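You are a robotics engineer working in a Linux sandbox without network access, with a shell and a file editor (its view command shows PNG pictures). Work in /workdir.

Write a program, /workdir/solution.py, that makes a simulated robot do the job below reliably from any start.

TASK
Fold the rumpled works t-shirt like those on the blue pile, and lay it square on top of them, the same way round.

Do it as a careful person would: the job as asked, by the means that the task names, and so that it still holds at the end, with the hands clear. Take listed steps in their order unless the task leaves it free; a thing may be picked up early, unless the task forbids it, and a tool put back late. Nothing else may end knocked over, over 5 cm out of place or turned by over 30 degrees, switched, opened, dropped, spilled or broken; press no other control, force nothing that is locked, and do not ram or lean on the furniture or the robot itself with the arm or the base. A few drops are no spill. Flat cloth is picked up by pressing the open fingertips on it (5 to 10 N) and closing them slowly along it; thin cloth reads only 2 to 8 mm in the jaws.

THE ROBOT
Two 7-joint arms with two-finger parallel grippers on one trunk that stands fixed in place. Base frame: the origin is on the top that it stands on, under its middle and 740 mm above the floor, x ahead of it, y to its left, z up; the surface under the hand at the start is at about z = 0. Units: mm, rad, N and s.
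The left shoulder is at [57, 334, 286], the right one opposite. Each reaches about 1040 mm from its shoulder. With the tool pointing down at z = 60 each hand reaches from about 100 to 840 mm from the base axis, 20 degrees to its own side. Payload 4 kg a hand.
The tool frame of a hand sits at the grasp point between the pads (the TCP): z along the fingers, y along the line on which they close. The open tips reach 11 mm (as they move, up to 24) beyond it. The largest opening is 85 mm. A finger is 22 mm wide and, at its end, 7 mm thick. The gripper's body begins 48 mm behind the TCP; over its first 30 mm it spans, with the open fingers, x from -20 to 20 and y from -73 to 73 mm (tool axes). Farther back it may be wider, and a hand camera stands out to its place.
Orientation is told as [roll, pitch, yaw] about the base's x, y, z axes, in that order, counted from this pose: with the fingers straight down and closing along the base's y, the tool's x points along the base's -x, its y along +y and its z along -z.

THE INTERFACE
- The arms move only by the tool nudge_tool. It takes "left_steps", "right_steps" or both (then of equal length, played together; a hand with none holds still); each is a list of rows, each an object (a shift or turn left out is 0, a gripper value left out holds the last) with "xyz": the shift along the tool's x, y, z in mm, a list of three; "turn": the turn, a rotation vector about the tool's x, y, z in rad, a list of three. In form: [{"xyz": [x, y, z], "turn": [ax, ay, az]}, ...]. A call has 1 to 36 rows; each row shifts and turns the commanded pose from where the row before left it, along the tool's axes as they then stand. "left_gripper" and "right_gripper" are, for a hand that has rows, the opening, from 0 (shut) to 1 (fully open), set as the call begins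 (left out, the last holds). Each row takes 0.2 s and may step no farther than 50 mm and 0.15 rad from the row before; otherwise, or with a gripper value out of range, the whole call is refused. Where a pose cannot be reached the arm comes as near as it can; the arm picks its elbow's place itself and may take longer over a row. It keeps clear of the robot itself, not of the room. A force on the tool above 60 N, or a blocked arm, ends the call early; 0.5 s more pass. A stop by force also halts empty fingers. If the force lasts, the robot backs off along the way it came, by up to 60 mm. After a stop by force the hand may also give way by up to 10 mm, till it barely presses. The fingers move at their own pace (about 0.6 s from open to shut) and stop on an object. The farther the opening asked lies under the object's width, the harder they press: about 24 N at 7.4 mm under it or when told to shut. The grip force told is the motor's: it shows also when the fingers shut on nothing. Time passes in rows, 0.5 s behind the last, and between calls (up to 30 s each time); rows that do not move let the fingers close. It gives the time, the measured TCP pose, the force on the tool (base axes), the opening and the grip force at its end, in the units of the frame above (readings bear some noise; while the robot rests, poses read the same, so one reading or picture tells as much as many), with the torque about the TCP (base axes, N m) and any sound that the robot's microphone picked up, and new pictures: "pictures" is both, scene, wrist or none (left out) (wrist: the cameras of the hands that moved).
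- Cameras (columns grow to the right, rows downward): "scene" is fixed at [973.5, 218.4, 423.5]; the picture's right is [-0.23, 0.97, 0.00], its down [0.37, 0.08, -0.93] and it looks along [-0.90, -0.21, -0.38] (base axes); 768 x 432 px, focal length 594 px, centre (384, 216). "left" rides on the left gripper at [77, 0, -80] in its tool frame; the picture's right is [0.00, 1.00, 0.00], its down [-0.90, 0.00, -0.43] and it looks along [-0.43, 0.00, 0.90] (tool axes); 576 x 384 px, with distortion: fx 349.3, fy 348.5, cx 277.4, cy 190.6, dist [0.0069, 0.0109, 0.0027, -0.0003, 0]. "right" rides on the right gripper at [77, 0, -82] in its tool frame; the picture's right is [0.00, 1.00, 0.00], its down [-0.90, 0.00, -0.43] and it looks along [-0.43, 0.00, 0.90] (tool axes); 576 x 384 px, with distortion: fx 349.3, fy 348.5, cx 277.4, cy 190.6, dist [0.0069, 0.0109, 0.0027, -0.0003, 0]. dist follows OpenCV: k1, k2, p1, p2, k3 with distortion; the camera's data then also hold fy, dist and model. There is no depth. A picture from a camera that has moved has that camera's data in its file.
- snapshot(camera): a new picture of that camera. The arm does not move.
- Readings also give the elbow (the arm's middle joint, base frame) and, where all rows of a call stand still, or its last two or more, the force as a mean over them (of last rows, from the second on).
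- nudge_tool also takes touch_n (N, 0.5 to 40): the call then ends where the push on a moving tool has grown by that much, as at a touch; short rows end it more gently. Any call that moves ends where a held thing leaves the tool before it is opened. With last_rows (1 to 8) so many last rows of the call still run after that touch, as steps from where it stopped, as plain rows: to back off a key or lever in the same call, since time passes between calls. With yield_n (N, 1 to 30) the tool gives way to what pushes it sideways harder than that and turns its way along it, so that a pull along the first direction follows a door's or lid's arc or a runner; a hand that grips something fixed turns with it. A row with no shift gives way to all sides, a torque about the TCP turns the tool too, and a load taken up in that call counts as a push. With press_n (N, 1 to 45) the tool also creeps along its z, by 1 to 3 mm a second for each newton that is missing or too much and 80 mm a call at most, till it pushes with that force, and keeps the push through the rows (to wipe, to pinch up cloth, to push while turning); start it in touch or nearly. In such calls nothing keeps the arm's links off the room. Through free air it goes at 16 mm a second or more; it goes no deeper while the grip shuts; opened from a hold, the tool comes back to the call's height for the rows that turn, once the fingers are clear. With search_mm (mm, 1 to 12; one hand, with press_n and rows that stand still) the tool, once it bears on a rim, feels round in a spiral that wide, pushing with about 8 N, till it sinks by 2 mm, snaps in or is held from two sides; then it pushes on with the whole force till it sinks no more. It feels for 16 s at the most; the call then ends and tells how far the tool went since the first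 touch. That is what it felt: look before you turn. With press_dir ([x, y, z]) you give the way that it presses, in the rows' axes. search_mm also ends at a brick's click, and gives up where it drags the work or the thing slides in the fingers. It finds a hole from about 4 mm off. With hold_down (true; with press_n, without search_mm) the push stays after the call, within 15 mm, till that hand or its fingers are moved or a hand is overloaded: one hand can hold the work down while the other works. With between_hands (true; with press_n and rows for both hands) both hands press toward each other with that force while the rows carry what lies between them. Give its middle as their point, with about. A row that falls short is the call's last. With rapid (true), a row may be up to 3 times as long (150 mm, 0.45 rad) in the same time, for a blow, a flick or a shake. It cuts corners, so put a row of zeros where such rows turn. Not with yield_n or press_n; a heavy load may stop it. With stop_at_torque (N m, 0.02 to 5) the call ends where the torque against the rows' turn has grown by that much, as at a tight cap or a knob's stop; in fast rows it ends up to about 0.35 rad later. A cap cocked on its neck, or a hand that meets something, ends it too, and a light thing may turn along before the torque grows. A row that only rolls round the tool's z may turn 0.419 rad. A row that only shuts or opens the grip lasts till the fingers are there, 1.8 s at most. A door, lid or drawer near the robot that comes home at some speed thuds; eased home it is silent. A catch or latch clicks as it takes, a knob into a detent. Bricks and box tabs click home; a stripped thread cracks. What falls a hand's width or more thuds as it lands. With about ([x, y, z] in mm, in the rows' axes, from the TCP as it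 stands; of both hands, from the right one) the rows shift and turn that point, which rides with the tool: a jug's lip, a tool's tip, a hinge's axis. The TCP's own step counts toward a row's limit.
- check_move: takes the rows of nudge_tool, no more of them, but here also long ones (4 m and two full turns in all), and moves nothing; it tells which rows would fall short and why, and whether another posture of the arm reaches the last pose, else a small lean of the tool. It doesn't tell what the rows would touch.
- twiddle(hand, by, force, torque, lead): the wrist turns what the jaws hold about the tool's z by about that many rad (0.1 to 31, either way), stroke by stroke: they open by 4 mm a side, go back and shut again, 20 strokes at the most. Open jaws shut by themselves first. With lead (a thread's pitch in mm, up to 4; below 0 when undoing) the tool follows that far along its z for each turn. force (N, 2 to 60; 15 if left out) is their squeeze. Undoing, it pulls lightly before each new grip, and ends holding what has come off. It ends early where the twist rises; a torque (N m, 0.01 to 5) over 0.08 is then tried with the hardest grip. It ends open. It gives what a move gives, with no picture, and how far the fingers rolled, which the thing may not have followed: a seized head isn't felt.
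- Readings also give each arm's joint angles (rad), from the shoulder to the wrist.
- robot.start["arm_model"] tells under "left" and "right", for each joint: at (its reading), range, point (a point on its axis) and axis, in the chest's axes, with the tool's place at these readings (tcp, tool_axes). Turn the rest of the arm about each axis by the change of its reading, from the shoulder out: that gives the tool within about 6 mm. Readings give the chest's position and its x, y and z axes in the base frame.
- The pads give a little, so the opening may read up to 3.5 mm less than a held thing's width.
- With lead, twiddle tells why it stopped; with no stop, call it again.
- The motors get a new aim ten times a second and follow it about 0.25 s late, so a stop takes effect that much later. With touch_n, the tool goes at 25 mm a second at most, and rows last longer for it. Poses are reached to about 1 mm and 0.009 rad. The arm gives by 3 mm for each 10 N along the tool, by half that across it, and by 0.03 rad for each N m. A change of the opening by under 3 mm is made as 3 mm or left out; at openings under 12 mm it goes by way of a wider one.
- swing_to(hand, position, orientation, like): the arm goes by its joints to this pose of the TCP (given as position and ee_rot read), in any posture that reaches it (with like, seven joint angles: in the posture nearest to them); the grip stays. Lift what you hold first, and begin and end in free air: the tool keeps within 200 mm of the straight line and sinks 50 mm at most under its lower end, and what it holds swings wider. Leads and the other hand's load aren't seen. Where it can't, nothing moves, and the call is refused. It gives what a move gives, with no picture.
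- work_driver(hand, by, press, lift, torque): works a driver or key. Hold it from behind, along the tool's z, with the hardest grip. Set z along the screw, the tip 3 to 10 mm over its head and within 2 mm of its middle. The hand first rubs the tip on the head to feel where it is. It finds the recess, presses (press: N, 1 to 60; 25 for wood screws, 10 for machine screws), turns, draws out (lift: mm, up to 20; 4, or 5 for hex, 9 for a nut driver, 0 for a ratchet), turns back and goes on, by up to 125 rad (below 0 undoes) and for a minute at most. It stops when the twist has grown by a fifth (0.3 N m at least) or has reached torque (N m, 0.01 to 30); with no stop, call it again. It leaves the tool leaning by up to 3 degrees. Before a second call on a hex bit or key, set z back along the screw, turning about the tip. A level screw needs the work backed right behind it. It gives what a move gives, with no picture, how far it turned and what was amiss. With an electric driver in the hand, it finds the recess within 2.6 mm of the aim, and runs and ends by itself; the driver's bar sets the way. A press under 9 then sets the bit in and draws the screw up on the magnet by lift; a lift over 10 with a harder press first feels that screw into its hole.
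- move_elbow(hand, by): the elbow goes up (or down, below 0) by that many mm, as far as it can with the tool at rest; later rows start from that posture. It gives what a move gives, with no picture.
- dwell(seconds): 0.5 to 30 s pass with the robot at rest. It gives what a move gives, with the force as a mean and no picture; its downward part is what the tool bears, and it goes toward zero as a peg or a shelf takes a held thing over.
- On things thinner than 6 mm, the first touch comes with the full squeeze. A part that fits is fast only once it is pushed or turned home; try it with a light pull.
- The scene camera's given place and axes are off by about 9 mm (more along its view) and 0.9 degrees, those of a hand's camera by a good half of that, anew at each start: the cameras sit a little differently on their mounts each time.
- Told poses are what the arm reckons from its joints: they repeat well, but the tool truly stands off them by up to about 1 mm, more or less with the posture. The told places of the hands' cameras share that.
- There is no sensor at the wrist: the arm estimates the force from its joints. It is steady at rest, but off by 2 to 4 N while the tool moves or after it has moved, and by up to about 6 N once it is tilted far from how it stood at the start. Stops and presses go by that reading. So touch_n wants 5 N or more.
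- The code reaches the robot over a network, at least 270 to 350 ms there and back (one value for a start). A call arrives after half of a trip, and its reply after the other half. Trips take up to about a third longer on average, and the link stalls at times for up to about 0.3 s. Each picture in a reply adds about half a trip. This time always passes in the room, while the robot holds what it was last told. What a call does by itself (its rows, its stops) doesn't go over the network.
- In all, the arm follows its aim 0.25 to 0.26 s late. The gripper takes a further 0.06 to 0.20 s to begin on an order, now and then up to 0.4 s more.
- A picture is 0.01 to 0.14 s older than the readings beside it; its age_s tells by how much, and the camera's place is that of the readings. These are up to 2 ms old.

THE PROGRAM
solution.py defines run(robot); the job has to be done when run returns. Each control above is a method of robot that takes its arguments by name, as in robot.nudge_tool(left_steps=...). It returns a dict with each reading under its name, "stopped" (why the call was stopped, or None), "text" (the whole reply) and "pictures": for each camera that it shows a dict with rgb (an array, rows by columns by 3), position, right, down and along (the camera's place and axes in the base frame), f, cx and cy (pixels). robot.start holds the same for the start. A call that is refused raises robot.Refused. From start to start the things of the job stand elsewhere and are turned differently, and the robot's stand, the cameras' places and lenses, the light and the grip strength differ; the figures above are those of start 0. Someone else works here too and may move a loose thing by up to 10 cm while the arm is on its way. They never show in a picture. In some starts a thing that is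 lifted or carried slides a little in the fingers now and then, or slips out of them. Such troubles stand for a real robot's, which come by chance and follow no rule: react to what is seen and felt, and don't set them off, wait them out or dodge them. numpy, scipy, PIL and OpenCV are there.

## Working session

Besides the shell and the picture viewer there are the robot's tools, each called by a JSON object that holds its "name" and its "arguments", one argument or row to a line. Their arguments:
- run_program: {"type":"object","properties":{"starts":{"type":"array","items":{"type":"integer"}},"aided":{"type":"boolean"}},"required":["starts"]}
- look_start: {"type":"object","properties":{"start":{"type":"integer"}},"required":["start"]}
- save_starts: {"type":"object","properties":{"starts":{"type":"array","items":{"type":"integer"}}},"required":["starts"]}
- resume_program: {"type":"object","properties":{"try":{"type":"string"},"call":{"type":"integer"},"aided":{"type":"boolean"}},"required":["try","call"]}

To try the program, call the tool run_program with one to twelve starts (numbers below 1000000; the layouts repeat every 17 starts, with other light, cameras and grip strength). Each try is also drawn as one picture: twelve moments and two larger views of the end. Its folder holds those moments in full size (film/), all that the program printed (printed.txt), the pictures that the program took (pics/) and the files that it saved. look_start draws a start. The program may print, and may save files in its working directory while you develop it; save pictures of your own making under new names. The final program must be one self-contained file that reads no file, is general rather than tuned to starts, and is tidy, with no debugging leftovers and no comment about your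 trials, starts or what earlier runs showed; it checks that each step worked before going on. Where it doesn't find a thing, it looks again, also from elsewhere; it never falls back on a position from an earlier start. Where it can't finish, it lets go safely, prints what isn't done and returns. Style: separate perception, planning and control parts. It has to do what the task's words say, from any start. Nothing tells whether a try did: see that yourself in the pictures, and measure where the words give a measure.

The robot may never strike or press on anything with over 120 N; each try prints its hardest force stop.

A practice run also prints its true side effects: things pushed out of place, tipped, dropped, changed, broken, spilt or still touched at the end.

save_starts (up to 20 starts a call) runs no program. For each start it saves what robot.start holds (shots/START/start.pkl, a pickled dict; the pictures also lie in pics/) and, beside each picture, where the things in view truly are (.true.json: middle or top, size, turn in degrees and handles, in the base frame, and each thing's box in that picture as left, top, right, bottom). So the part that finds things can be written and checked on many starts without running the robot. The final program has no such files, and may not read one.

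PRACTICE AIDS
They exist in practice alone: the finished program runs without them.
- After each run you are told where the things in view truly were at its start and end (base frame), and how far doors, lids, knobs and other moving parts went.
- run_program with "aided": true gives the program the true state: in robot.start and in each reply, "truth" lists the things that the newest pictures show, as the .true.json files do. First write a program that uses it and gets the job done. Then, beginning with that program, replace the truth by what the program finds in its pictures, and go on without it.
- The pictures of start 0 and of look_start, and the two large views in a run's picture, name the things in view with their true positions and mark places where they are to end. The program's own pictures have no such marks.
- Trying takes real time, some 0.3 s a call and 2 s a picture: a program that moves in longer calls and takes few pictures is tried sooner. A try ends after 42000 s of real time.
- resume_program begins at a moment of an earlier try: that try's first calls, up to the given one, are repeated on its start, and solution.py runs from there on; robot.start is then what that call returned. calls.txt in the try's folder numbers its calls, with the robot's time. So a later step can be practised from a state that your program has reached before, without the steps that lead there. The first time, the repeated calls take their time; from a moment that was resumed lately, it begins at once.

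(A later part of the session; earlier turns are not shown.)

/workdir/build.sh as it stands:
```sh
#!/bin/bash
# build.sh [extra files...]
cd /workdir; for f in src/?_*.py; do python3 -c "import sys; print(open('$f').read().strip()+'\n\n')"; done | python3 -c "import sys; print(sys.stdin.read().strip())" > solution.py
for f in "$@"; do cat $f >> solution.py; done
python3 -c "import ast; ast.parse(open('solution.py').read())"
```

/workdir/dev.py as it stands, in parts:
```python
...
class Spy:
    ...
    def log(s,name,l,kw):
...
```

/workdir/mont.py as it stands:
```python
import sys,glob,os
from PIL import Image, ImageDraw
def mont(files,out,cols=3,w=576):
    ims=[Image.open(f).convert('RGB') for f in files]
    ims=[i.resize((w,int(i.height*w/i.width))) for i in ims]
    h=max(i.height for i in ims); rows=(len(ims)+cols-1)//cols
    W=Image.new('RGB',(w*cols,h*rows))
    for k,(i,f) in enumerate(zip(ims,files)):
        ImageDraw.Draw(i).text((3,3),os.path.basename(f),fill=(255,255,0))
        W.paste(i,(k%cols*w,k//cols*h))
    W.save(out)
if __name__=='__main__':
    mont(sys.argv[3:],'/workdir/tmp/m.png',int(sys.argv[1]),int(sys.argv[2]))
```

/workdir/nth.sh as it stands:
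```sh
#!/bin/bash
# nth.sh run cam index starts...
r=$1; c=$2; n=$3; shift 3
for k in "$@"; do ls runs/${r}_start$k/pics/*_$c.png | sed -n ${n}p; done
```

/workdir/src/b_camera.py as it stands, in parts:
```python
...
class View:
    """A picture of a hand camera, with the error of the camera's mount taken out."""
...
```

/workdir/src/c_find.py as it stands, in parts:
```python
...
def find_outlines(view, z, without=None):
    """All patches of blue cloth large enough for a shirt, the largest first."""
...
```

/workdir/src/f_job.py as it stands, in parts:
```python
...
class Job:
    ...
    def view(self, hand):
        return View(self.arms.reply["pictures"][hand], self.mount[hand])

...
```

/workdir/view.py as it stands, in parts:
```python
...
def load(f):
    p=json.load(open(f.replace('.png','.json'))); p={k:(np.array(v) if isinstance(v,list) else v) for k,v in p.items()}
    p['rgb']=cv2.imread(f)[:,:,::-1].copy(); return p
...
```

View /workdir/tmp/m.png

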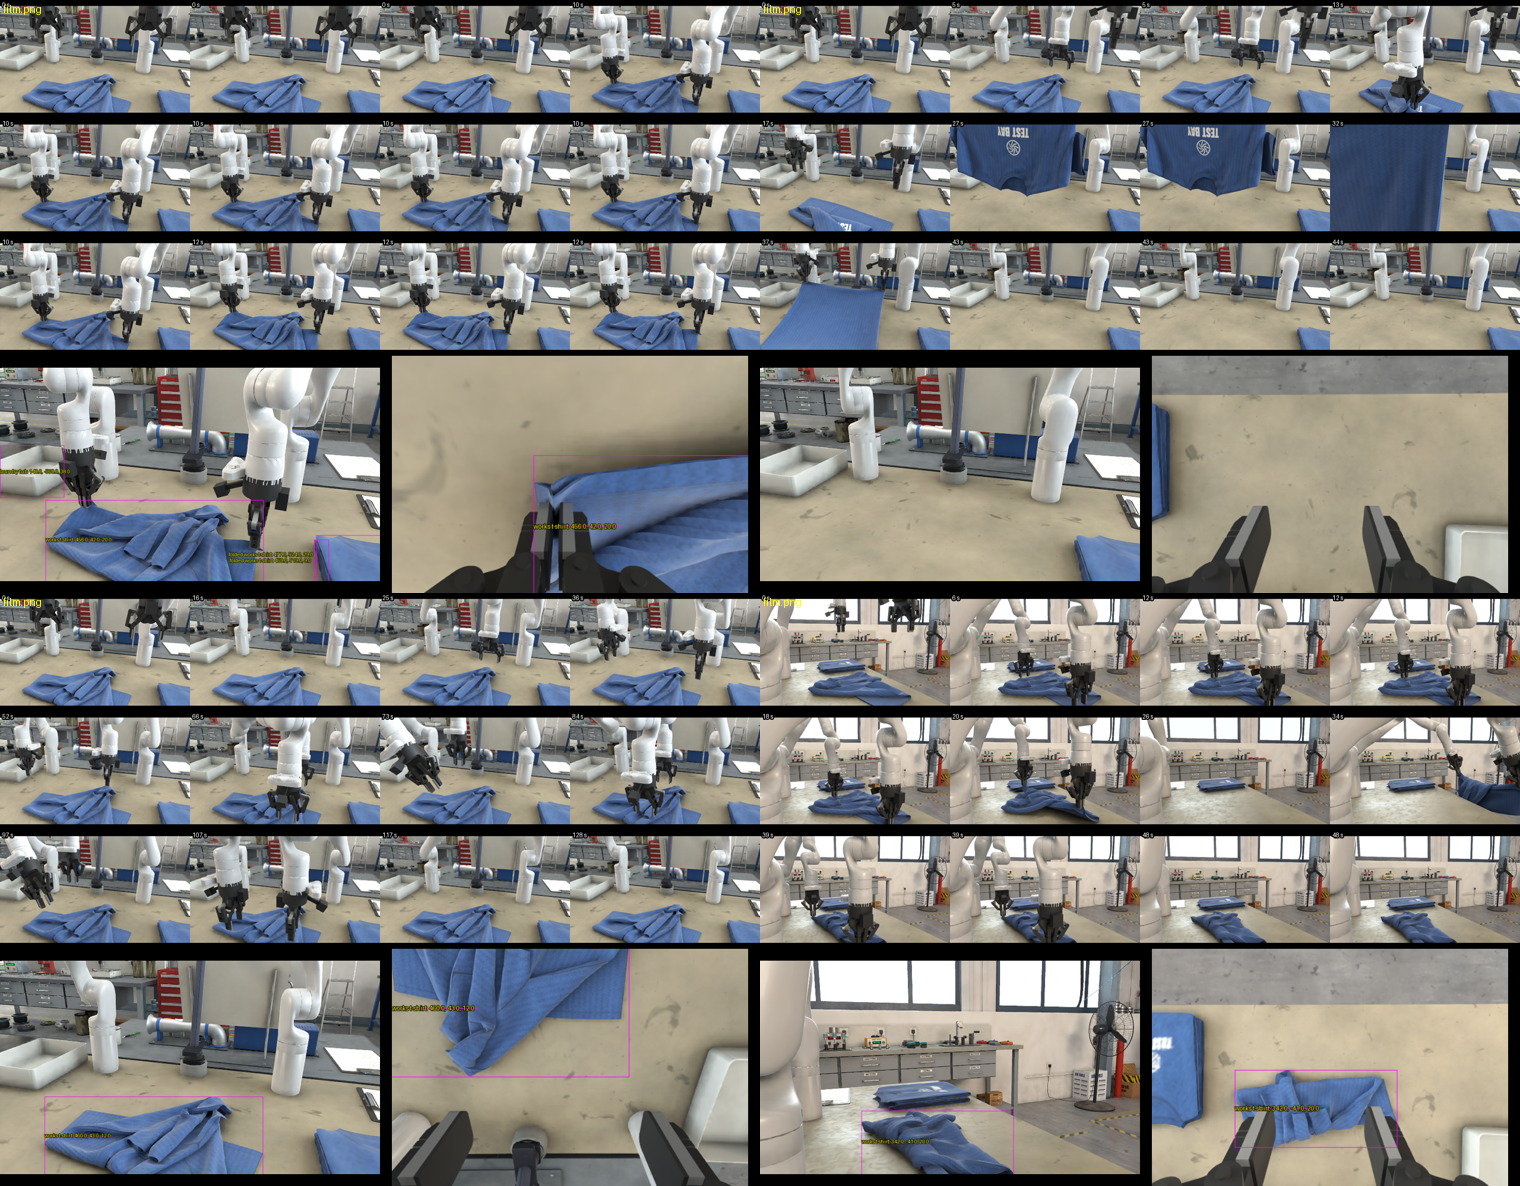

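```bash
cd /workdir && for k in 3 8 11 6; do echo -n "$k: "; ls runs/009_start$k/pics/*_scene.png | xargs -n1 basename | tr '\n' ' '; echo; grep -A3 "roll grip\| lift\| drape" runs/009_start$k/log.txt | grep -v " q " | cut -c1-150 | sed -n 3,9p; done; F=""; for k in 3 8 11 6 10; do F="$F $(./nth.sh 009 scene 6 $k) $(./nth.sh 009 scene 7 $k) $(./nth.sh 009 scene 8 $k) $(./nth.sh 009 scene 9 $k)"; done; python3 mont.py 4 400 $F
```

```text
3: 000_scene.png 013_scene.png 020_scene.png 022_scene.png 027_scene.png 029_scene.png 035_scene.png 036_scene.png 038_scene.png 
12 half t=58.1 07:02:52  | l [340, 131, 43] F-2 w3.6 g44 | r [338, -322, 41] F1 w3.6 g7
--
23 roll grip t=98.4 07:19:20  | l [301, 46, 28] F1 w3.6 g43 | r [577, 54, 32] F9 w7.1 g8
24 lift t=102.5 07:22:40  | l [299, -49, 530] F-1 w3.6 g43 | r [576, -49, 529] F0 w6.7 g8
      cloth [[545, -103, 277], [521, -36, 66], [359, -59, 52], [413, -89, 391]] neck [246.0, -64.0, 418.0] open 0.09 top 548.0
25 drape t=107.6 07:26:05  | l [302, -85, 58] F0 w3.6 g43 | r [574, -85, 56] F1 w6.7 g8
      cloth [[541, 116, 9], [532, -27, 1], [385, -51, 1], [401, -16, 14]] neck [241.0, -10.0, 2.0] open 0.29 top 77.0
8: 000_scene.png 013_scene.png 020_scene.png 022_scene.png 027_scene.png 029_scene.png 034_scene.png 035_scene.png 037_scene.png 044_scene.png 045_scene.png 047_scene.png 
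12 half t=54.2 06:59:08  | l [337, 132, 42] F0 w4.0 g26 | r [340, -321, 42] F0 w3.5 g26
--
23 roll grip t=91.4 07:12:10  | l [292, 64, 28] F-2 w3.3 g26 | r [580, 77, 34] F5 w2.4 g26
24 lift t=95.4 07:14:37  | l [293, 2, 530] F-2 w3.3 g26 | r [576, 1, 531] F-2 w2.0 g26
      cloth [[635, -12, 195], [514, -53, 2], [289, -19, 17], [394, -35, 401]] neck [222.0, -23.0, 393.0] open 0.12 top 539.0
25 drape t=100.3 07:17:21  | l [292, -35, 58] F0 w3.3 g25 | r [578, -35, 58] F0 w2.0 g26
      cloth [[645, 223, 2], [514, -68, 2], [292, -49, 1], [388, 35, 10]] neck [220.0, 67.0, 9.0] open 0.31 top 71.0
11: 000_scene.png 013_scene.png 020_scene.png 022_scene.png 028_scene.png 030_scene.png 036_scene.png 037_scene.png 039_scene.png 045_scene.png 046_scene.png 048_scene.png 
12 half t=59.2 07:01:15  | l [314, 131, 42] F1 w4.4 g20 | r [312, -322, 43] F-1 w3.6 g20
--
23 roll grip t=104.4 07:21:06  | l [271, 44, 28] F0 w4.8 g18 | r [549, 48, 33] F8 w9.2 g17
24 lift t=108.4 07:24:21  | l [267, -52, 530] F-1 w4.4 g18 | r [545, -48, 528] F-3 w7.2 g14
      cloth [[493, -54, 261], [440, -36, 67], [341, -74, 53], [364, -28, 519]] neck [219.0, -75.0, 416.0] open 0.09 top 556.0
25 drape t=114.1 07:28:54  | l [268, -88, 59] F0 w4.4 g17 | r [545, -85, 58] F-2 w7.2 g14
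      cloth [[483, 146, 21], [463, -25, 2], [362, -53, 1], [365, -63, 51]] neck [214.0, -11.0, 2.0] open 0.3 top 81.0
6: 000_scene.png 014_scene.png 021_scene.png 023_scene.png 028_scene.png 030_scene.png 035_scene.png 036_scene.png 038_scene.png 045_scene.png 046_scene.png 048_scene.png 
12 half t=56.1 06:59:07  | l [338, 132, 40] F0 w3.9 g41 | r [341, -319, 42] F3 w3.3 g41
--
23 roll grip t=95.0 07:13:50  | l [306, 55, 30] F10 w6.3 g24 | r [584, 63, 33] F6 w6.9 g36
24 lift t=99.1 07:16:58  | l [306, -51, 528] F0 w6.0 g24 | r [581, -50, 531] F2 w6.3 g35
      cloth [[323, -81, 443], [316, -93, 147], [410, -65, 24], [395, -109, 376]] neck [258.0, -52.0, 374.0] open 0.08 top 538.0
25 drape t=104.0 07:20:33  | l [304, -86, 56] F0 w6.0 g23 | r [582, -84, 60] F1 w6.3 g35
      cloth [[325, -54, 2], [310, 5, 5], [425, -70, 1], [384, -11, 5]] neck [246.0, 40.0, 2.0] open 0.27 top 67.0
```

View /workdir/tmp/m.png

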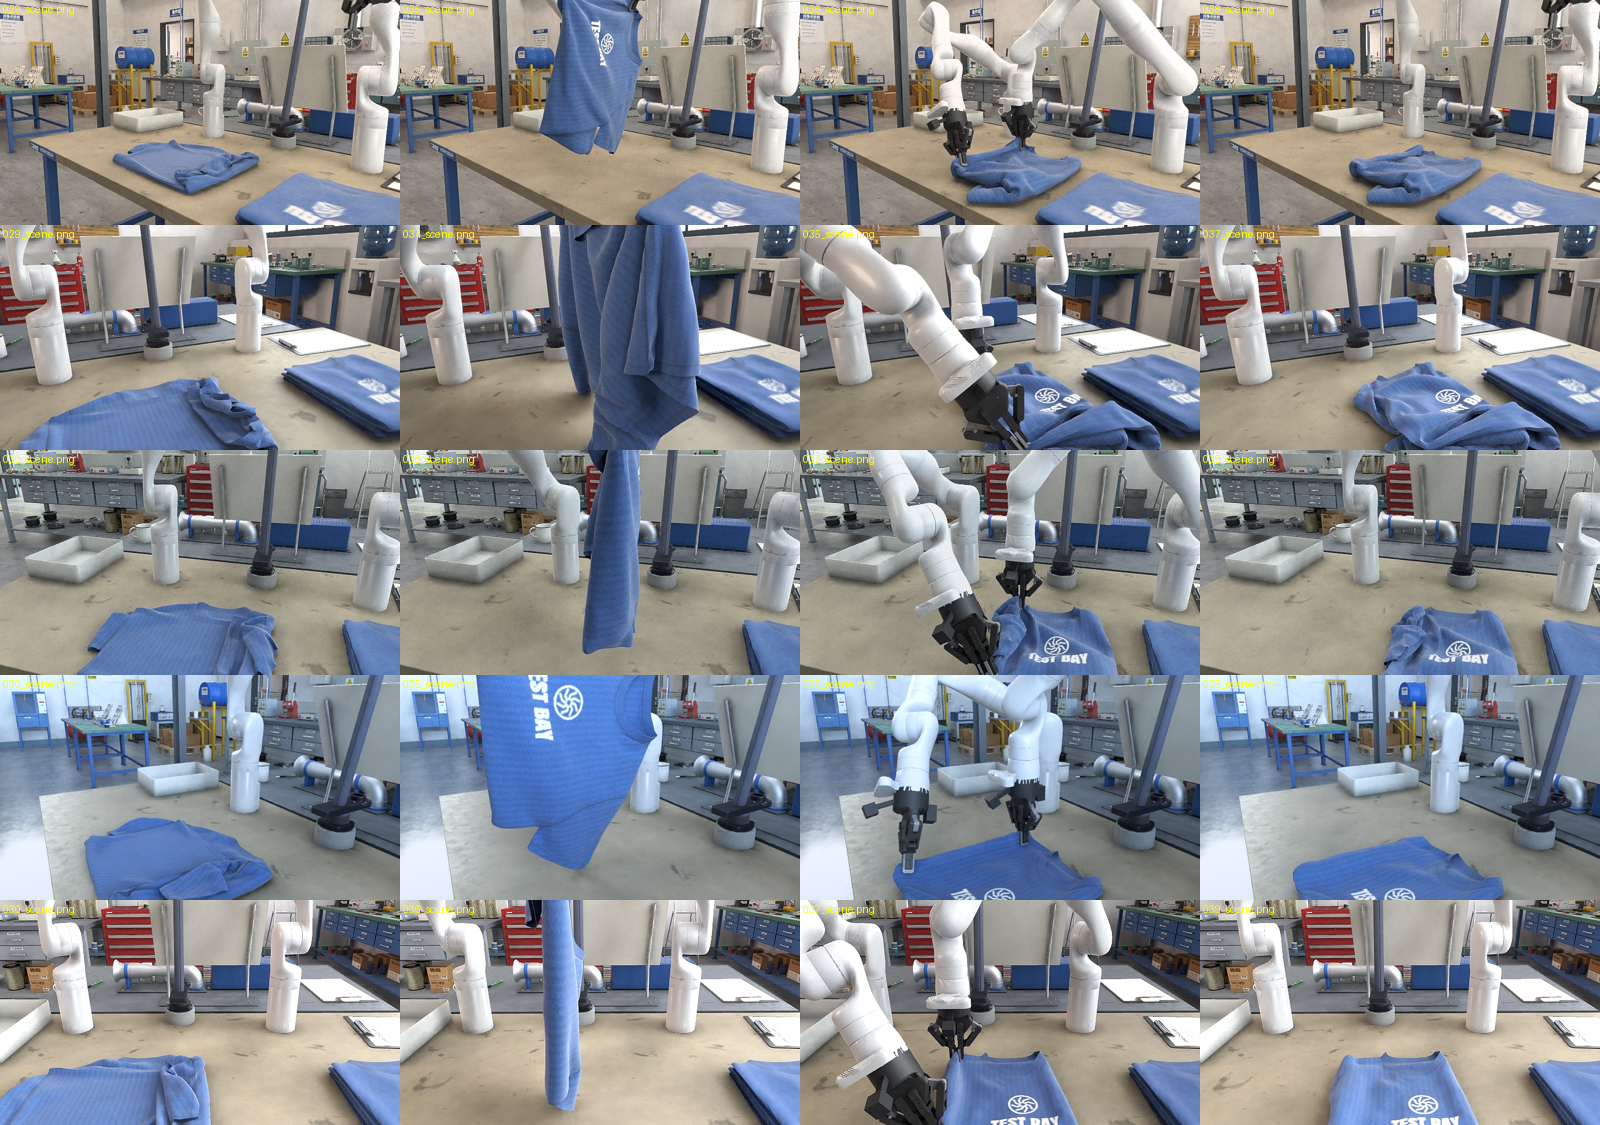

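```bash
cd /workdir && F=""; for k in 5 16 15 6 10 11 3 8; do F="$F $(./nth.sh 009 right 11 $k)"; done; python3 view.py "190,650,-70,170" 1.2 15 8 $F; cp tmp/m.png tmp/a.png;  F=""; for k in 5 16 15 6 10 11 3 8; do F="$F $(./nth.sh 009 right 8 $k)"; done; python3 view.py "190,650,-30,210" 1.2 8 8 $F; python3 -c "
import cv2,numpy as np
cv2.imwrite('tmp/m.png',np.vstack([cv2.imread('tmp/m.png'),cv2.imread('tmp/a.png')]))"; for k in 5 16 15 6 10 11 3 8 0 9 14; do echo "== $k"; grep "side grip\| flip \|roll grip\|^H:\|^flap" runs/009_start$k/log.txt | cut -c1-260 | sed 's/np.float64//g'; done
```

```text
== 5
H: neck 234.0 fold 608.0 sides 150.0 -336.0 left profile [(70, (112.0)), (90, (144.0)), (110, (154.0)), (130, (168.0)), (150, (170.0)), (170, (174.0)), (190, (176.0)), (210, (178.0
17 side grip t=79.3 07:08:32  | l [312, 137, 27] F5 w1.7 g41 | r [584, 137, 30] F7 w4.9 g11
18 flip t=82.0 07:10:41  | l [311, 10, 54] F0 w1.7 g41 | r [582, 8, 52] F0 w4.1 g8
flap: fold 614.0 left far/near 82.0 72.0 right -308.0 profile [(50, (70.0)), (70, (72.0)), (90, (76.0)), (110, (78.0)), (130, (90.0)), (150, (106.0)), (170, (122.0)), (190, (134.0)
23 roll grip t=98.5 07:15:53  | l [304, 56, 29] F0 w4.9 g42 | r [585, 68, 34] F8 w7.2 g42
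== 16
H: neck 238.0 fold 608.0 sides 156.0 -330.0 left profile [(70, (128.0)), (90, (152.0)), (110, (162.0)), (130, (168.0)), (150, (174.0)), (170, (180.0)), (190, (186.0)), (210, (188.0
17 side grip t=72.8 07:03:21  | l [314, 144, 26] F5 w2.0 g34 | r [584, 143, 29] F4 w3.6 g34
18 flip t=75.0 07:05:15  | l [314, 16, 52] F1 w2.0 g34 | r [582, 15, 54] F2 w3.6 g34
flap: fold 614.0 left far/near 84.0 74.0 right -308.0 profile [(50, (68.0)), (70, (74.0)), (90, (74.0)), (110, (76.0)), (130, (80.0)), (150, (98.0)), (170, (122.0)), (190, (120.0))
23 roll grip t=96.3 07:14:41  | l [307, 59, 29] F2 w4.4 g34 | r [585, 69, 32] F2 w5.2 g34
== 15
H: neck 206.0 fold 580.0 sides 156.0 -340.0 left profile [(70, (112.0)), (90, (146.0)), (110, (148.0)), (130, (160.0)), (150, (164.0)), (170, (164.0)), (190, (164.0)), (210, (166.0
17 side grip t=78.8 07:06:10  | l [312, 142, 29] F4 w3.6 g28 | r [555, 144, 29] F5 w3.6 g28
18 flip t=81.4 07:08:18  | l [311, 14, 54] F0 w3.6 g27 | r [553, 15, 52] F0 w3.3 g27
flap: fold 586.0 left far/near 84.0 76.0 right -314.0 profile [(50, (68.0)), (70, (74.0)), (90, (76.0)), (110, (74.0)), (130, (74.0)), (150, (110.0)), (170, (120.0)), (190, (112.0)
23 roll grip t=99.0 07:13:30  | l [275, 59, 30] F1 w4.5 g28 | r [556, 69, 33] F7 w5.7 g28
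== 6
H: neck 236.0 fold 608.0 sides 150.0 -344.0 left profile [(70, (118.0)), (90, (148.0)), (110, (168.0)), (130, (172.0)), (150, (176.0)), (170, (182.0)), (190, (186.0)), (210, (184.0
17 side grip t=74.5 07:04:43  | l [370, 149, 29] F11 w5.7 g28 | r [583, 138, 29] F3 w3.6 g41
18 flip t=77.7 07:07:41  | l [369, 9, 50] F0 w5.7 g28 | r [583, 10, 53] F4 w3.6 g41
flap: fold 612.0 left far/near 78.0 74.0 right -306.0 profile [(50, (74.0)), (70, (74.0)), (90, (76.0)), (110, (78.0)), (130, (80.0)), (150, (80.0)), (170, (80.0)), (190, (80.0)), 
23 roll grip t=95.0 07:13:50  | l [306, 55, 30] F10 w6.3 g24 | r [584, 63, 33] F6 w6.9 g36
== 10
H: neck 250.0 fold 614.0 sides 152.0 -332.0 left profile [(70, (138.0)), (90, (144.0)), (110, (170.0)), (130, (180.0)), (150, (182.0)), (170, (178.0)), (190, (176.0)), (210, (176.0
17 side grip t=75.3 07:10:09  | l [384, 153, 29] F8 w5.2 g26 | r [588, 139, 29] F4 w3.2 g38
18 flip t=77.4 07:14:14  | l [382, 11, 52] F0 w5.2 g26 | r [586, 10, 52] F0 w2.9 g38
flap: fold 616.0 left far/near 86.0 78.0 right -292.0 profile [(50, (74.0)), (70, (78.0)), (90, (78.0)), (110, (80.0)), (130, (82.0)), (150, (84.0)), (170, (86.0)), (190, (86.0)), 
23 roll grip t=98.1 07:26:08  | l [321, 60, 31] F7 w6.8 g24 | r [585, 71, 33] F6 w7.9 g14
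== 11
H: neck 202.0 fold 576.0 sides 138.0 -334.0 left profile [(70, (96.0)), (90, (112.0)), (110, (146.0)), (130, (146.0)), (150, (150.0)), (170, (150.0)), (190, (150.0)), (210, (150.0)
17 side grip t=79.8 07:09:13  | l [336, 126, 29] F8 w5.2 g20 | r [549, 125, 29] F8 w7.2 g8
18 flip t=82.3 07:11:43  | l [335, -4, 52] F1 w4.8 g20 | r [548, -3, 51] F0 w5.2 g4
flap: fold 580.0 left far/near 62.0 62.0 right -310.0 profile [(50, (56.0)), (70, (62.0)), (90, (62.0)), (110, (60.0)), (130, (56.0)), (150, (66.0)), (170, (76.0)), (190, (68.0)), 
23 roll grip t=104.4 07:21:06  | l [271, 44, 28] F0 w4.8 g18 | r [549, 48, 33] F8 w9.2 g17
== 3
H: neck 230.0 fold 602.0 sides 148.0 -332.0 left profile [(70, (102.0)), (90, (138.0)), (110, (140.0)), (130, (154.0)), (150, (162.0)), (170, (164.0)), (190, (166.0)), (210, (168.0
17 side grip t=75.5 07:08:13  | l [402, 143, 30] F5 w5.7 g44 | r [577, 134, 28] F7 w4.0 g44
18 flip t=78.7 07:11:15  | l [401, 8, 52] F0 w5.2 g43 | r [574, 7, 50] F2 w3.6 g44
flap: fold 606.0 left far/near 70.0 62.0 right -308.0 profile [(50, (62.0)), (70, (62.0)), (90, (62.0)), (110, (62.0)), (130, (64.0)), (150, (64.0)), (170, (66.0)), (190, (68.0)), 
23 roll grip t=98.4 07:19:20  | l [301, 46, 28] F1 w3.6 g43 | r [577, 54, 32] F9 w7.1 g8
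== 8
H: neck 224.0 fold 602.0 sides 158.0 -336.0 left profile [(70, (76.0)), (90, (126.0)), (110, (142.0)), (130, (144.0)), (150, (148.0)), (170, (150.0)), (190, (152.0)), (210, (154.0)
17 side grip t=72.0 07:04:04  | l [393, 144, 30] F7 w4.4 g26 | r [577, 146, 29] F3 w3.3 g25
18 flip t=75.2 07:07:04  | l [392, 17, 52] F0 w4.0 g25 | r [576, 17, 53] F0 w2.9 g26
flap: fold 608.0 left far/near 92.0 80.0 right -314.0 profile [(50, (62.0)), (70, (76.0)), (90, (82.0)), (110, (84.0)), (130, (78.0)), (150, (80.0)), (170, (84.0)), (190, (86.0)), 
23 roll grip t=91.4 07:12:10  | l [292, 64, 28] F-2 w3.3 g26 | r [580, 77, 34] F5 w2.4 g26
== 0
H: neck 232.0 fold 606.0 sides 142.0 -338.0 left profile [(70, (106.0)), (90, (142.0)), (110, (144.0)), (130, (156.0)), (150, (168.0)), (170, (168.0)), (190, (168.0)), (210, (168.0
17 side grip t=75.5 07:06:06  | l [308, 127, 28] F7 w3.5 g24 | r [583, 128, 29] F4 w5.1 g24
18 flip t=77.9 07:08:00  | l [308, 0, 53] F-1 w3.2 g24 | r [580, 0, 53] F-1 w4.8 g24
flap: fold 612.0 left far/near 74.0 120.0 right -312.0 profile [(50, (88.0)), (70, (114.0)), (90, (128.0)), (110, (144.0)), (130, (158.0)), (150, (172.0)), (170, (176.0)), (190, (1
23 roll grip t=98.8 07:15:37  | l [301, 104, 30] F2 w2.6 g24 | r [585, 58, 34] F5 w8.3 g7
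== 9
H: neck 200.0 fold 576.0 sides 134.0 -338.0 left profile [(70, (62.0)), (90, (128.0)), (110, (138.0)), (130, (134.0)), (150, (138.0)), (170, (140.0)), (190, (142.0)), (210, (142.0)
17 side grip t=77.4 07:08:46  | l [305, 120, 28] F6 w3.3 g32 | r [550, 123, 29] F8 w4.5 g25
18 flip t=79.9 07:10:48  | l [305, -8, 51] F1 w3.3 g32 | r [549, -7, 52] F2 w3.9 g24
flap: fold 580.0 left far/near 60.0 90.0 right -314.0 profile [(50, (58.0)), (70, (82.0)), (90, (100.0)), (110, (122.0)), (130, (134.0)), (150, (146.0)), (170, (154.0)), (190, (152
23 roll grip t=97.8 07:16:33  | l [268, 74, 28] F-1 w2.4 g34 | r [549, 47, 33] F9 w6.9 g19
== 14
H: neck 224.0 fold 602.0 sides 142.0 -338.0 left profile [(70, (76.0)), (90, (98.0)), (110, (146.0)), (130, (148.0)), (150, (150.0)), (170, (156.0)), (190, (152.0)), (210, (152.0))
17 side grip t=76.5 07:06:51  | l [299, 128, 24] F-1 w0.0 g16 | r [578, 130, 30] F4 w5.3 g21
18 flip t=79.0 07:08:49  | l [299, 0, 51] F-2 w0.0 g17 | r [577, 1, 54] F2 w4.8 g21
flap: fold 612.0 left far/near 76.0 88.0 right -316.0 profile [(50, (52.0)), (70, (82.0)), (90, (100.0)), (110, (120.0)), (130, (146.0)), (150, (154.0)), (170, (164.0)), (190, (162
23 roll grip t=97.0 07:14:09  | l [292, 71, 27] F0 w2.4 g18 | r [584, 60, 34] F3 w8.4 g19
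```

View /workdir/tmp/m.png

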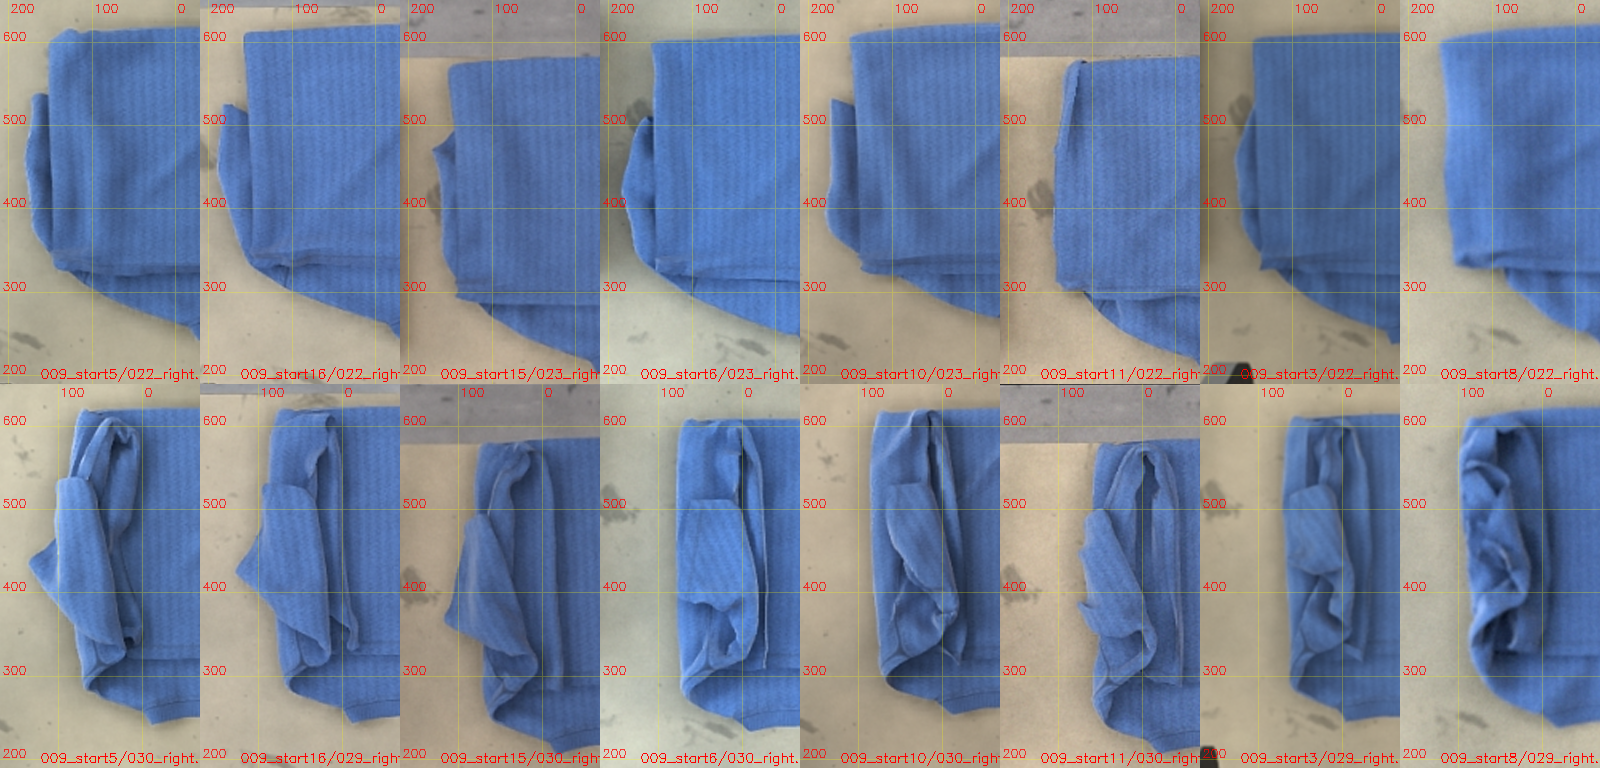

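```bash
cd /workdir && F=""; for k in 6 10 16 5; do F="$F $(./nth.sh 009 right 15 $k)"; done; python3 view.py "180,680,-160,280" 1.1 25 4 $F; for k in 6 10 16 5; do echo "== $k"; grep -A2 " lift \| drape \|^packet\|27 look" runs/009_start$k/log.txt | grep -v " q " | cut -c1-180 | sed 's/np.float64//g' | sed -n 3,10p; done
```

```text
== 6
--
24 lift t=99.1 07:16:58  | l [306, -51, 528] F0 w6.0 g24 | r [581, -50, 531] F2 w6.3 g35
      cloth [[323, -81, 443], [316, -93, 147], [410, -65, 24], [395, -109, 376]] neck [258.0, -52.0, 374.0] open 0.08 top 538.0
25 drape t=104.0 07:20:33  | l [304, -86, 56] F0 w6.0 g23 | r [582, -84, 60] F1 w6.3 g35
      cloth [[325, -54, 2], [310, 5, 5], [425, -70, 1], [384, -11, 5]] neck [246.0, 40.0, 2.0] open 0.27 top 67.0
--
27 look t=112.1 07:23:23  | l [381, 399, 419] F0 w85.2 g0 | r [280, -60, 579] F2 w85.2 g0
      cloth [[325, -60, 2], [309, 4, 2], [426, -70, 1], [384, -10, 5]] neck [244.0, 43.0, 2.0] open 0.29 top 53.0
== 10
--
24 lift t=102.2 07:29:42  | l [320, 0, 530] F1 w6.5 g24 | r [584, 0, 529] F-2 w7.2 g11
      cloth [[325, -44, 457], [319, -35, 148], [427, -12, 18], [406, -48, 384]] neck [277.0, 9.0, 364.0] open 0.07 top 537.0
25 drape t=107.1 07:33:40  | l [320, -36, 58] F0 w6.5 g24 | r [584, -36, 57] F-2 w7.2 g10
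      cloth [[324, -18, 1], [310, 53, 2], [449, -28, 1], [404, 38, 5]] neck [258.0, 97.0, 2.0] open 0.27 top 65.0
--
27 look t=114.8 07:37:11  | l [380, 399, 419] F-1 w84.8 g0 | r [280, -60, 580] F0 w85.1 g0
      cloth [[324, -18, 2], [309, 51, 2], [449, -28, 1], [405, 38, 5]] neck [257.0, 98.0, 2.0] open 0.29 top 56.0
== 16
--
24 lift t=100.4 07:17:45  | l [309, 0, 530] F0 w4.4 g34 | r [584, 0, 532] F-1 w5.2 g34
      cloth [[326, -37, 447], [337, -44, 130], [429, -29, 14], [389, 10, 501]] neck [269.0, -4.0, 359.0] open 0.08 top 540.0
25 drape t=105.3 07:21:15  | l [308, -34, 58] F0 w4.4 g34 | r [584, -35, 60] F-1 w5.2 g33
      cloth [[326, -19, 2], [337, 30, 2], [445, -51, 1], [385, -16, 34]] neck [252.0, 99.0, 2.0] open 0.28 top 65.0
--
27 look t=113.1 07:23:19  | l [380, 401, 421] F1 w85.2 g0 | r [282, -60, 581] F0 w85.2 g0
      cloth [[328, -21, 2], [338, 30, 2], [446, -51, 1], [386, -24, 25]] neck [250.0, 103.0, 2.0] open 0.29 top 59.0
== 5
--
24 lift t=103.3 07:19:53  | l [304, 1, 531] F0 w4.9 g42 | r [584, -1, 530] F-3 w6.7 g41
      cloth [[327, -44, 498], [312, -46, 142], [362, -14, 41], [388, 26, 490]] neck [250.0, -6.0, 407.0] open 0.08 top 547.0
25 drape t=108.5 07:23:52  | l [304, -35, 59] F0 w4.9 g42 | r [583, -36, 58] F-1 w6.7 g42
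      cloth [[326, -63, 12], [314, 25, 10], [388, -44, 1], [384, 4, 34]] neck [236.0, 45.0, 6.0] open 0.27 top 73.0
--
27 look t=116.2 07:26:16  | l [380, 401, 420] F0 w84.7 g0 | r [281, -60, 580] F0 w85.3 g0
      cloth [[329, -69, 2], [314, 25, 10], [390, -43, 1], [382, -15, 33]] neck [236.0, 49.0, 3.0] open 0.28 top 51.0
```

View /workdir/tmp/m.png

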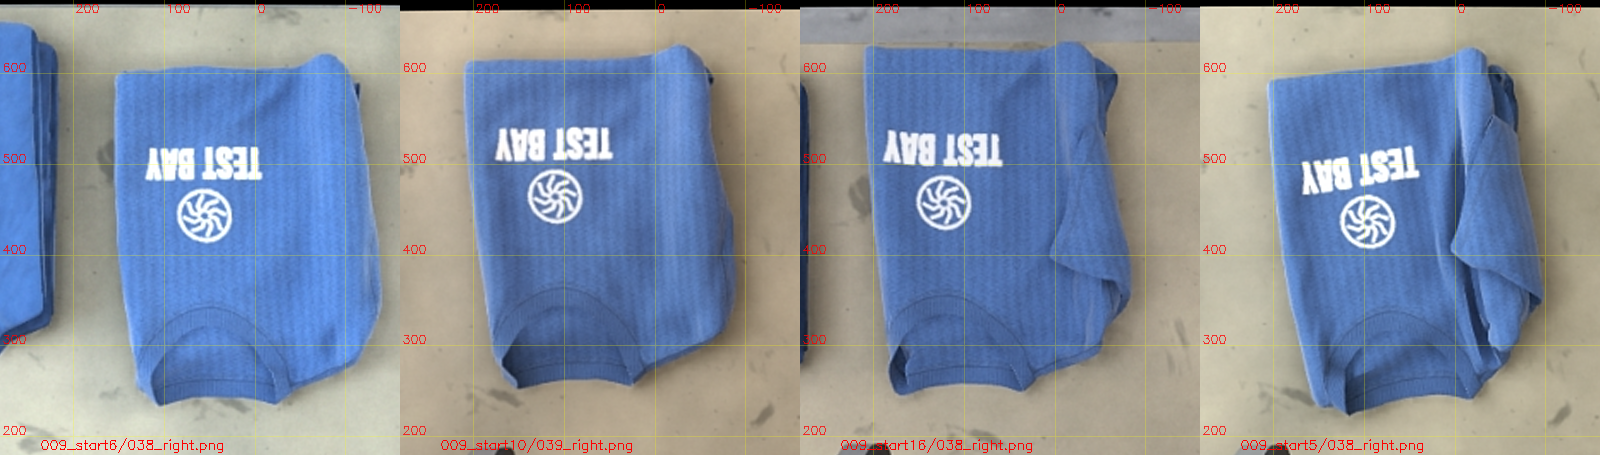

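```bash
cd /workdir && python3 - <<'E'
import re,glob
for run in ('009','014'):
    out=[]
    for f in sorted(glob.glob(f'runs/{run}_start*/log.txt')):
        L=[l for l in open(f) if re.match(r'\d+ ',l)]
        prev=None; row=[]
        for l in L:
            t=float(re.search(r't=([\d.]+)',l).group(1))
            if prev is not None and (' grip ' in l or 'pinch[4]' in l):
                w=re.findall(r' w([\d.]+)',l); row.append('%.1f(%s)'%(t-prev,'/'.join(w)))
            prev=t
        print(f.split('/')[1],*row)
E
sed -n 1,200p runs/014_start0/calls.txt | cut -c1-260 | sed -n '49,52p'; cat runs/014_start1/printed.txt | tail -5 | cut -c1-400
```

```text
009_start0 3.2(51.2/8.3) 2.6(3.8/3.8) 2.7(3.5/5.1) 6.4(2.6/8.3) 6.5(7.0/4.5)
009_start10 3.2(51.1/7.9) 2.4(4.0/3.6) 4.0(5.2/3.2) 6.4(6.8/7.9) 6.5(4.9/6.5)
009_start11 3.5(51.2/9.6) 3.2(4.8/4.0) 6.5(5.2/7.2) 7.0(4.8/9.2) 4.0(7.2/6.4)
009_start14 3.5(51.1/9.1) 3.1(4.3/3.6) 3.2(0.0/5.3) 2.7(2.4/8.4) 6.5(5.5/7.2)
009_start15 3.1(51.3/8.4) 2.9(4.8/3.3) 2.4(3.6/3.6) 2.0(4.5/5.7) 2.9(6.3/6.9)
009_start16 2.6(51.2/7.2) 2.0(4.0/3.6) 2.2(2.0/3.6) 6.9(4.4/5.2) 3.3(4.0/4.4)
009_start2 3.7(51.1/8.1) 2.8(3.7/4.0)
009_start3 2.9(51.2/7.1) 6.5(4.0/4.0) 2.9(5.7/4.0) 6.4(3.6/7.1)
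009_start5 2.9(51.3/7.5) 3.2(4.3/3.5) 6.5(1.7/4.9) 2.6(4.9/7.2) 3.8(4.1/4.3)
009_start6 3.0(51.3/8.4) 2.9(4.5/3.3) 3.3(5.7/3.6) 2.8(6.3/6.9) 4.5(4.8/4.5)
009_start8 2.6(51.3/8.8) 3.1(4.0/4.0) 3.0(4.4/3.3) 2.0(3.3/2.4) 4.2(6.4/5.3)
009_start9 3.5(51.3/8.1) 6.9(3.9/3.9) 3.1(3.3/4.5) 3.0(2.4/6.9) 3.8(6.3/4.8)
014_start0 3.5(85.1/8.3) 2.7(3.5/3.8) 4.8(5.1/4.5) 6.5(6.7/6.4)
014_start1
014_start12 3.4(85.1/7.6) 6.4(3.3/5.3)
014_start13 3.4(85.1/8.5) 3.0(3.9/3.7) 4.0(4.8/2.8) 3.0(7.6/5.3)
014_start16 3.7(85.2/8.0) 2.8(3.6/3.6) 3.9(4.8/3.2) 3.7(7.6/2.8)
014_start3 3.9(85.3/7.6) 3.2(4.4/3.6) 3.0(5.2/3.1)
014_start4 3.1(85.2/8.4) 6.5(5.2/2.4)
014_start5
014_start6 3.2(85.2/8.1) 2.8(3.6/3.6)
014_start7
014_start8 3.2(85.1/7.9) 3.0(4.4/4.4) 6.4(5.9/4.4)
014_start9 3.7(85.2/8.1) 3.1(3.6/3.9) 3.1(4.8/3.3) 2.5(6.3/4.5)
49 173.2 s nudge_tool
50 179.7 s nudge_tool
51 184.9 s nudge_tool
52 189.9 s nudge_tool
```

```bash
cd /workdir && ./build.sh && cat > t4.py <<'E'
import glob, numpy as np, view, importlib
S=importlib.import_module('solution')
np.set_printoptions(precision=0,suppress=True)
for k in (6,10,16,5,15,11,3,8):
    F=sorted(glob.glob(f'runs/009_start{k}/pics/*_right.png')); print('==',k)
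    for n,z in ((8,8),(11,12),(15,22)):
        v=S.View(view.load(F[n-1]))
        o=min(S.find_outlines(v,z),key=lambda o:abs(o.middle[1]))
        P=o.points; xn=P[:,0].min(); tips=P[P[:,0]<xn+16,1]; nk=(tips.min()+tips.max())/2
        e=lambda s,x: s*np.max(s*P[np.abs(P[:,0]-x)<3,1])
        xf=np.median(P[(np.abs(P[:,1]-nk)<80)&(P[:,0]>xn+200),0])
        print(' xn %.0f xf %.0f neck %.0f tips %.0f'%(xn,xf,nk,np.ptp(tips)),'logo',o.logo,'L',np.array([e(1,x)-nk for x in (xn+70,xn+130,xn+230,xf-40)]),'R',np.array([e(-1,x)-nk for x in (xn+70,xn+130,xn+230,xf-40)]))
E
python3 t4.py
```

```text
== 6
 xn 234 xf 610 neck -107 tips 162 logo None L [225. 279. 283. 253.] R [-211. -269. -289. -237.]
 xn 232 xf 608 neck -72 tips 156 logo None L [144. 150. 152. 150.] R [-212. -274. -300. -236.]
 xn 236 xf 606 neck 41 tips 166 logo [480.  57.] L [ 97. 107. 113. 113.] R [-165. -179. -167. -155.]
== 10
 xn 256 xf 622 neck -105 tips 154 logo None L [239. 281. 277. 253.] R [-225. -269. -279. -229.]
 xn 256 xf 622 neck -72 tips 152 logo None L [146. 150. 156. 156.] R [-220. -268. -278. -222.]
 xn 256 xf 614 neck 89 tips 150 logo [501. 112.] L [ 93. 101. 115. 119.] R [-165. -175. -159. -147.]
== 16
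 xn 246 xf 620 neck -96 tips 156 logo None L [222. 264. 282. 252.] R [-210. -276. -282. -232.]
 xn 246 xf 624 neck -78 tips 156 logo None L [152. 158. 176. 164.] R [-206. -276. -286. -230.]
 xn 248 xf 626 neck 102 tips 156 logo [495. 124.] L [ 84.  90. 102. 108.] R [-156. -184. -166. -168.]
== 5
 xn 242 xf 616 neck -99 tips 162 logo None L [211. 267. 277. 249.] R [-211. -269. -285. -235.]
 xn 244 xf 622 neck -80 tips 160 logo None L [152. 172. 182. 162.] R [-202. -270. -286. -228.]
 xn 226 xf 604 neck 111 tips 86 logo [473. 101.] L [57. 71. 85. 93.] R [-173. -205. -189. -177.]
== 15
 xn 206 xf 580 neck -97 tips 166 logo None L [203. 251. 259. 247.] R [-207. -273. -293. -247.]
 xn 208 xf 586 neck -84 tips 156 logo None L [154. 154. 182. 162.] R [-184. -266. -286. -234.]
 xn 186 xf 562 neck 19 tips 170 logo [426.  54.] L [101. 111. 127. 133.] R [-129. -165. -141. -153.]
== 11
 xn 206 xf 582 neck -101 tips 154 logo None L [191. 243. 245. 233.] R [-187. -253. -269. -235.]
 xn 210 xf 586 neck -84 tips 156 logo None L [140. 134. 156. 140.] R [-190. -266. -278. -230.]
 xn 204 xf 584 neck 3 tips 158 logo [443.  40.] L [125. 137. 151. 161.] R [-105. -143. -123.  -93.]
== 3
 xn 236 xf 608 neck -96 tips 160 logo None L [194. 248. 262. 240.] R [-216. -258. -284. -240.]
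 xn 244 xf 612 neck -78 tips 160 logo None L [138. 140. 146. 146.] R [-216. -262. -284. -234.]
 xn 230 xf 638 neck 60 tips 84 logo [468.  39.] L [68. 80. 90. 98.] R [-162. -182. -172. -176.]
== 8
 xn 238 xf 620 neck -96 tips 164 logo None L [176. 244. 252. 256.] R [-208. -260. -272. -236.]
 xn 240 xf 624 neck -81 tips 162 logo None L [161. 163. 173. 177.] R [-205. -263. -279. -229.]
 xn 214 xf 524 neck 129 tips 118 logo [438. 128.] L [63. 71. 51. 69.] R [-179. -213. -187. -171.]
```

```bash
cd /workdir && python3 - <<'E'
import json,glob
for k in (0,3,13):
    for f in sorted(glob.glob(f'shots/{k}/pics/*scene.true.json')):
        t=json.load(open(f)); t=t.get('things',t) if isinstance(t,dict) else t
        for u in t:
            if 'shirt' in u['name']: print(k,{a:b for a,b in u.items() if a not in('box',)})
E
cat runs/014_start0/printed.txt | cut -c1-600; python3 view.py "250,720,330,720" 0.8 30 3 runs/014_start0/pics/012_left.png runs/014_start0/pics/006_left.png runs/014_start0/pics/080_left.png
```

```text
0 {'name': 'works t-shirt', 'centre': [460.0, 43.0, 12.0], 'corners': [[667.0, 200.0, 1.0], [258.0, 173.0, 5.0], [362.0, -232.0, 2.0], [528.0, -232.0, 4.0]], 'top_z': 49.0, 'own_corners': [[426.0, 261.0, 2.0], [362.0, -232.0, 2.0], [508.0, 23.0, 34.0], [608.0, 26.0, 28.0]], 'lies_open': 0.37, 'neck': [281.0, 155.0, 2.0]}
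0 {'name': 'folded works t-shirt', 'centre': [477.0, 524.0, 29.0], 'size': [286.0, 372.0, 20.0], 'yaw': 91.0, 'tilt': 0, 'foot_top_z': [20.0, 39.0]}
0 {'name': 'folded works t-shirt', 'centre': [459.0, 519.0, 9.0], 'size': [286.0, 372.0, 20.0], 'yaw': 89.0, 'tilt': 0, 'foot_top_z': [-4.0, 22.0]}
3 {'name': 'works t-shirt', 'centre': [476.0, -84.0, 12.0], 'corners': [[675.0, 82.0, 1.0], [268.0, 37.0, 5.0], [390.0, -364.0, 2.0], [556.0, -355.0, 4.0]], 'top_z': 49.0, 'own_corners': [[431.0, 132.0, 2.0], [390.0, -364.0, 2.0], [524.0, -102.0, 34.0], [624.0, -95.0, 28.0]], 'lies_open': 0.37, 'neck': [292.0, 20.0, 2.0]}
3 {'name': 'folded works t-shirt', 'centre': [477.0, 374.0, 29.0], 'size': [286.0, 372.0, 20.0], 'yaw': 91.0, 'tilt': 0, 'foot_top_z': [20.0, 39.0]}
3 {'name': 'folded works t-shirt', 'centre': [459.0, 369.0, 9.0], 'size': [286.0, 372.0, 20.0], 'yaw': 89.0, 'tilt': 0, 'foot_top_z': [-4.0, 22.0]}
13 {'name': 'works t-shirt', 'centre': [370.0, 29.0, 12.0], 'corners': [[553.0, -187.0, 4.0], [485.0, 262.0, 1.0], [131.0, 55.0, 5.0], [405.0, -261.0, 2.0]], 'top_z': 49.0, 'own_corners': [[242.0, 209.0, 2.0], [405.0, -261.0, 2.0], [421.0, 32.0, 34.0], [510.0, 79.0, 28.0]], 'lies_open': 0.37, 'neck': [160.0, 49.0, 2.0]}
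13 {'name': 'folded works t-shirt', 'centre': [427.0, 474.0, 29.0], 'size': [286.0, 372.0, 20.0], 'yaw': 91.0, 'tilt': 0, 'foot_top_z': [20.0, 39.0]}
13 {'name': 'folded works t-shirt', 'centre': [409.0, 469.0, 9.0], 'size': [286.0, 372.0, 20.0], 'yaw': 89.0, 'tilt': 0, 'foot_top_z': [-4.0, 22.0]}
      OFF left [ 2.8 -1.3  3.7] 0.7 deg [442.8 247.  -15.   78.4   0.    0. ]
      OFF right [1.8 0.4 3.1] 0.7 deg [ 351.4 -197.6  -15.   258.4    0.     0. ]
      cloth [[356, 526, 41], [383, 546, 41], [440, 594, 40], [446, 591, 62]] neck [344.0, 532.0, 42.0] top 101.0 c [497.0, 553.0, 58.0] size None
```

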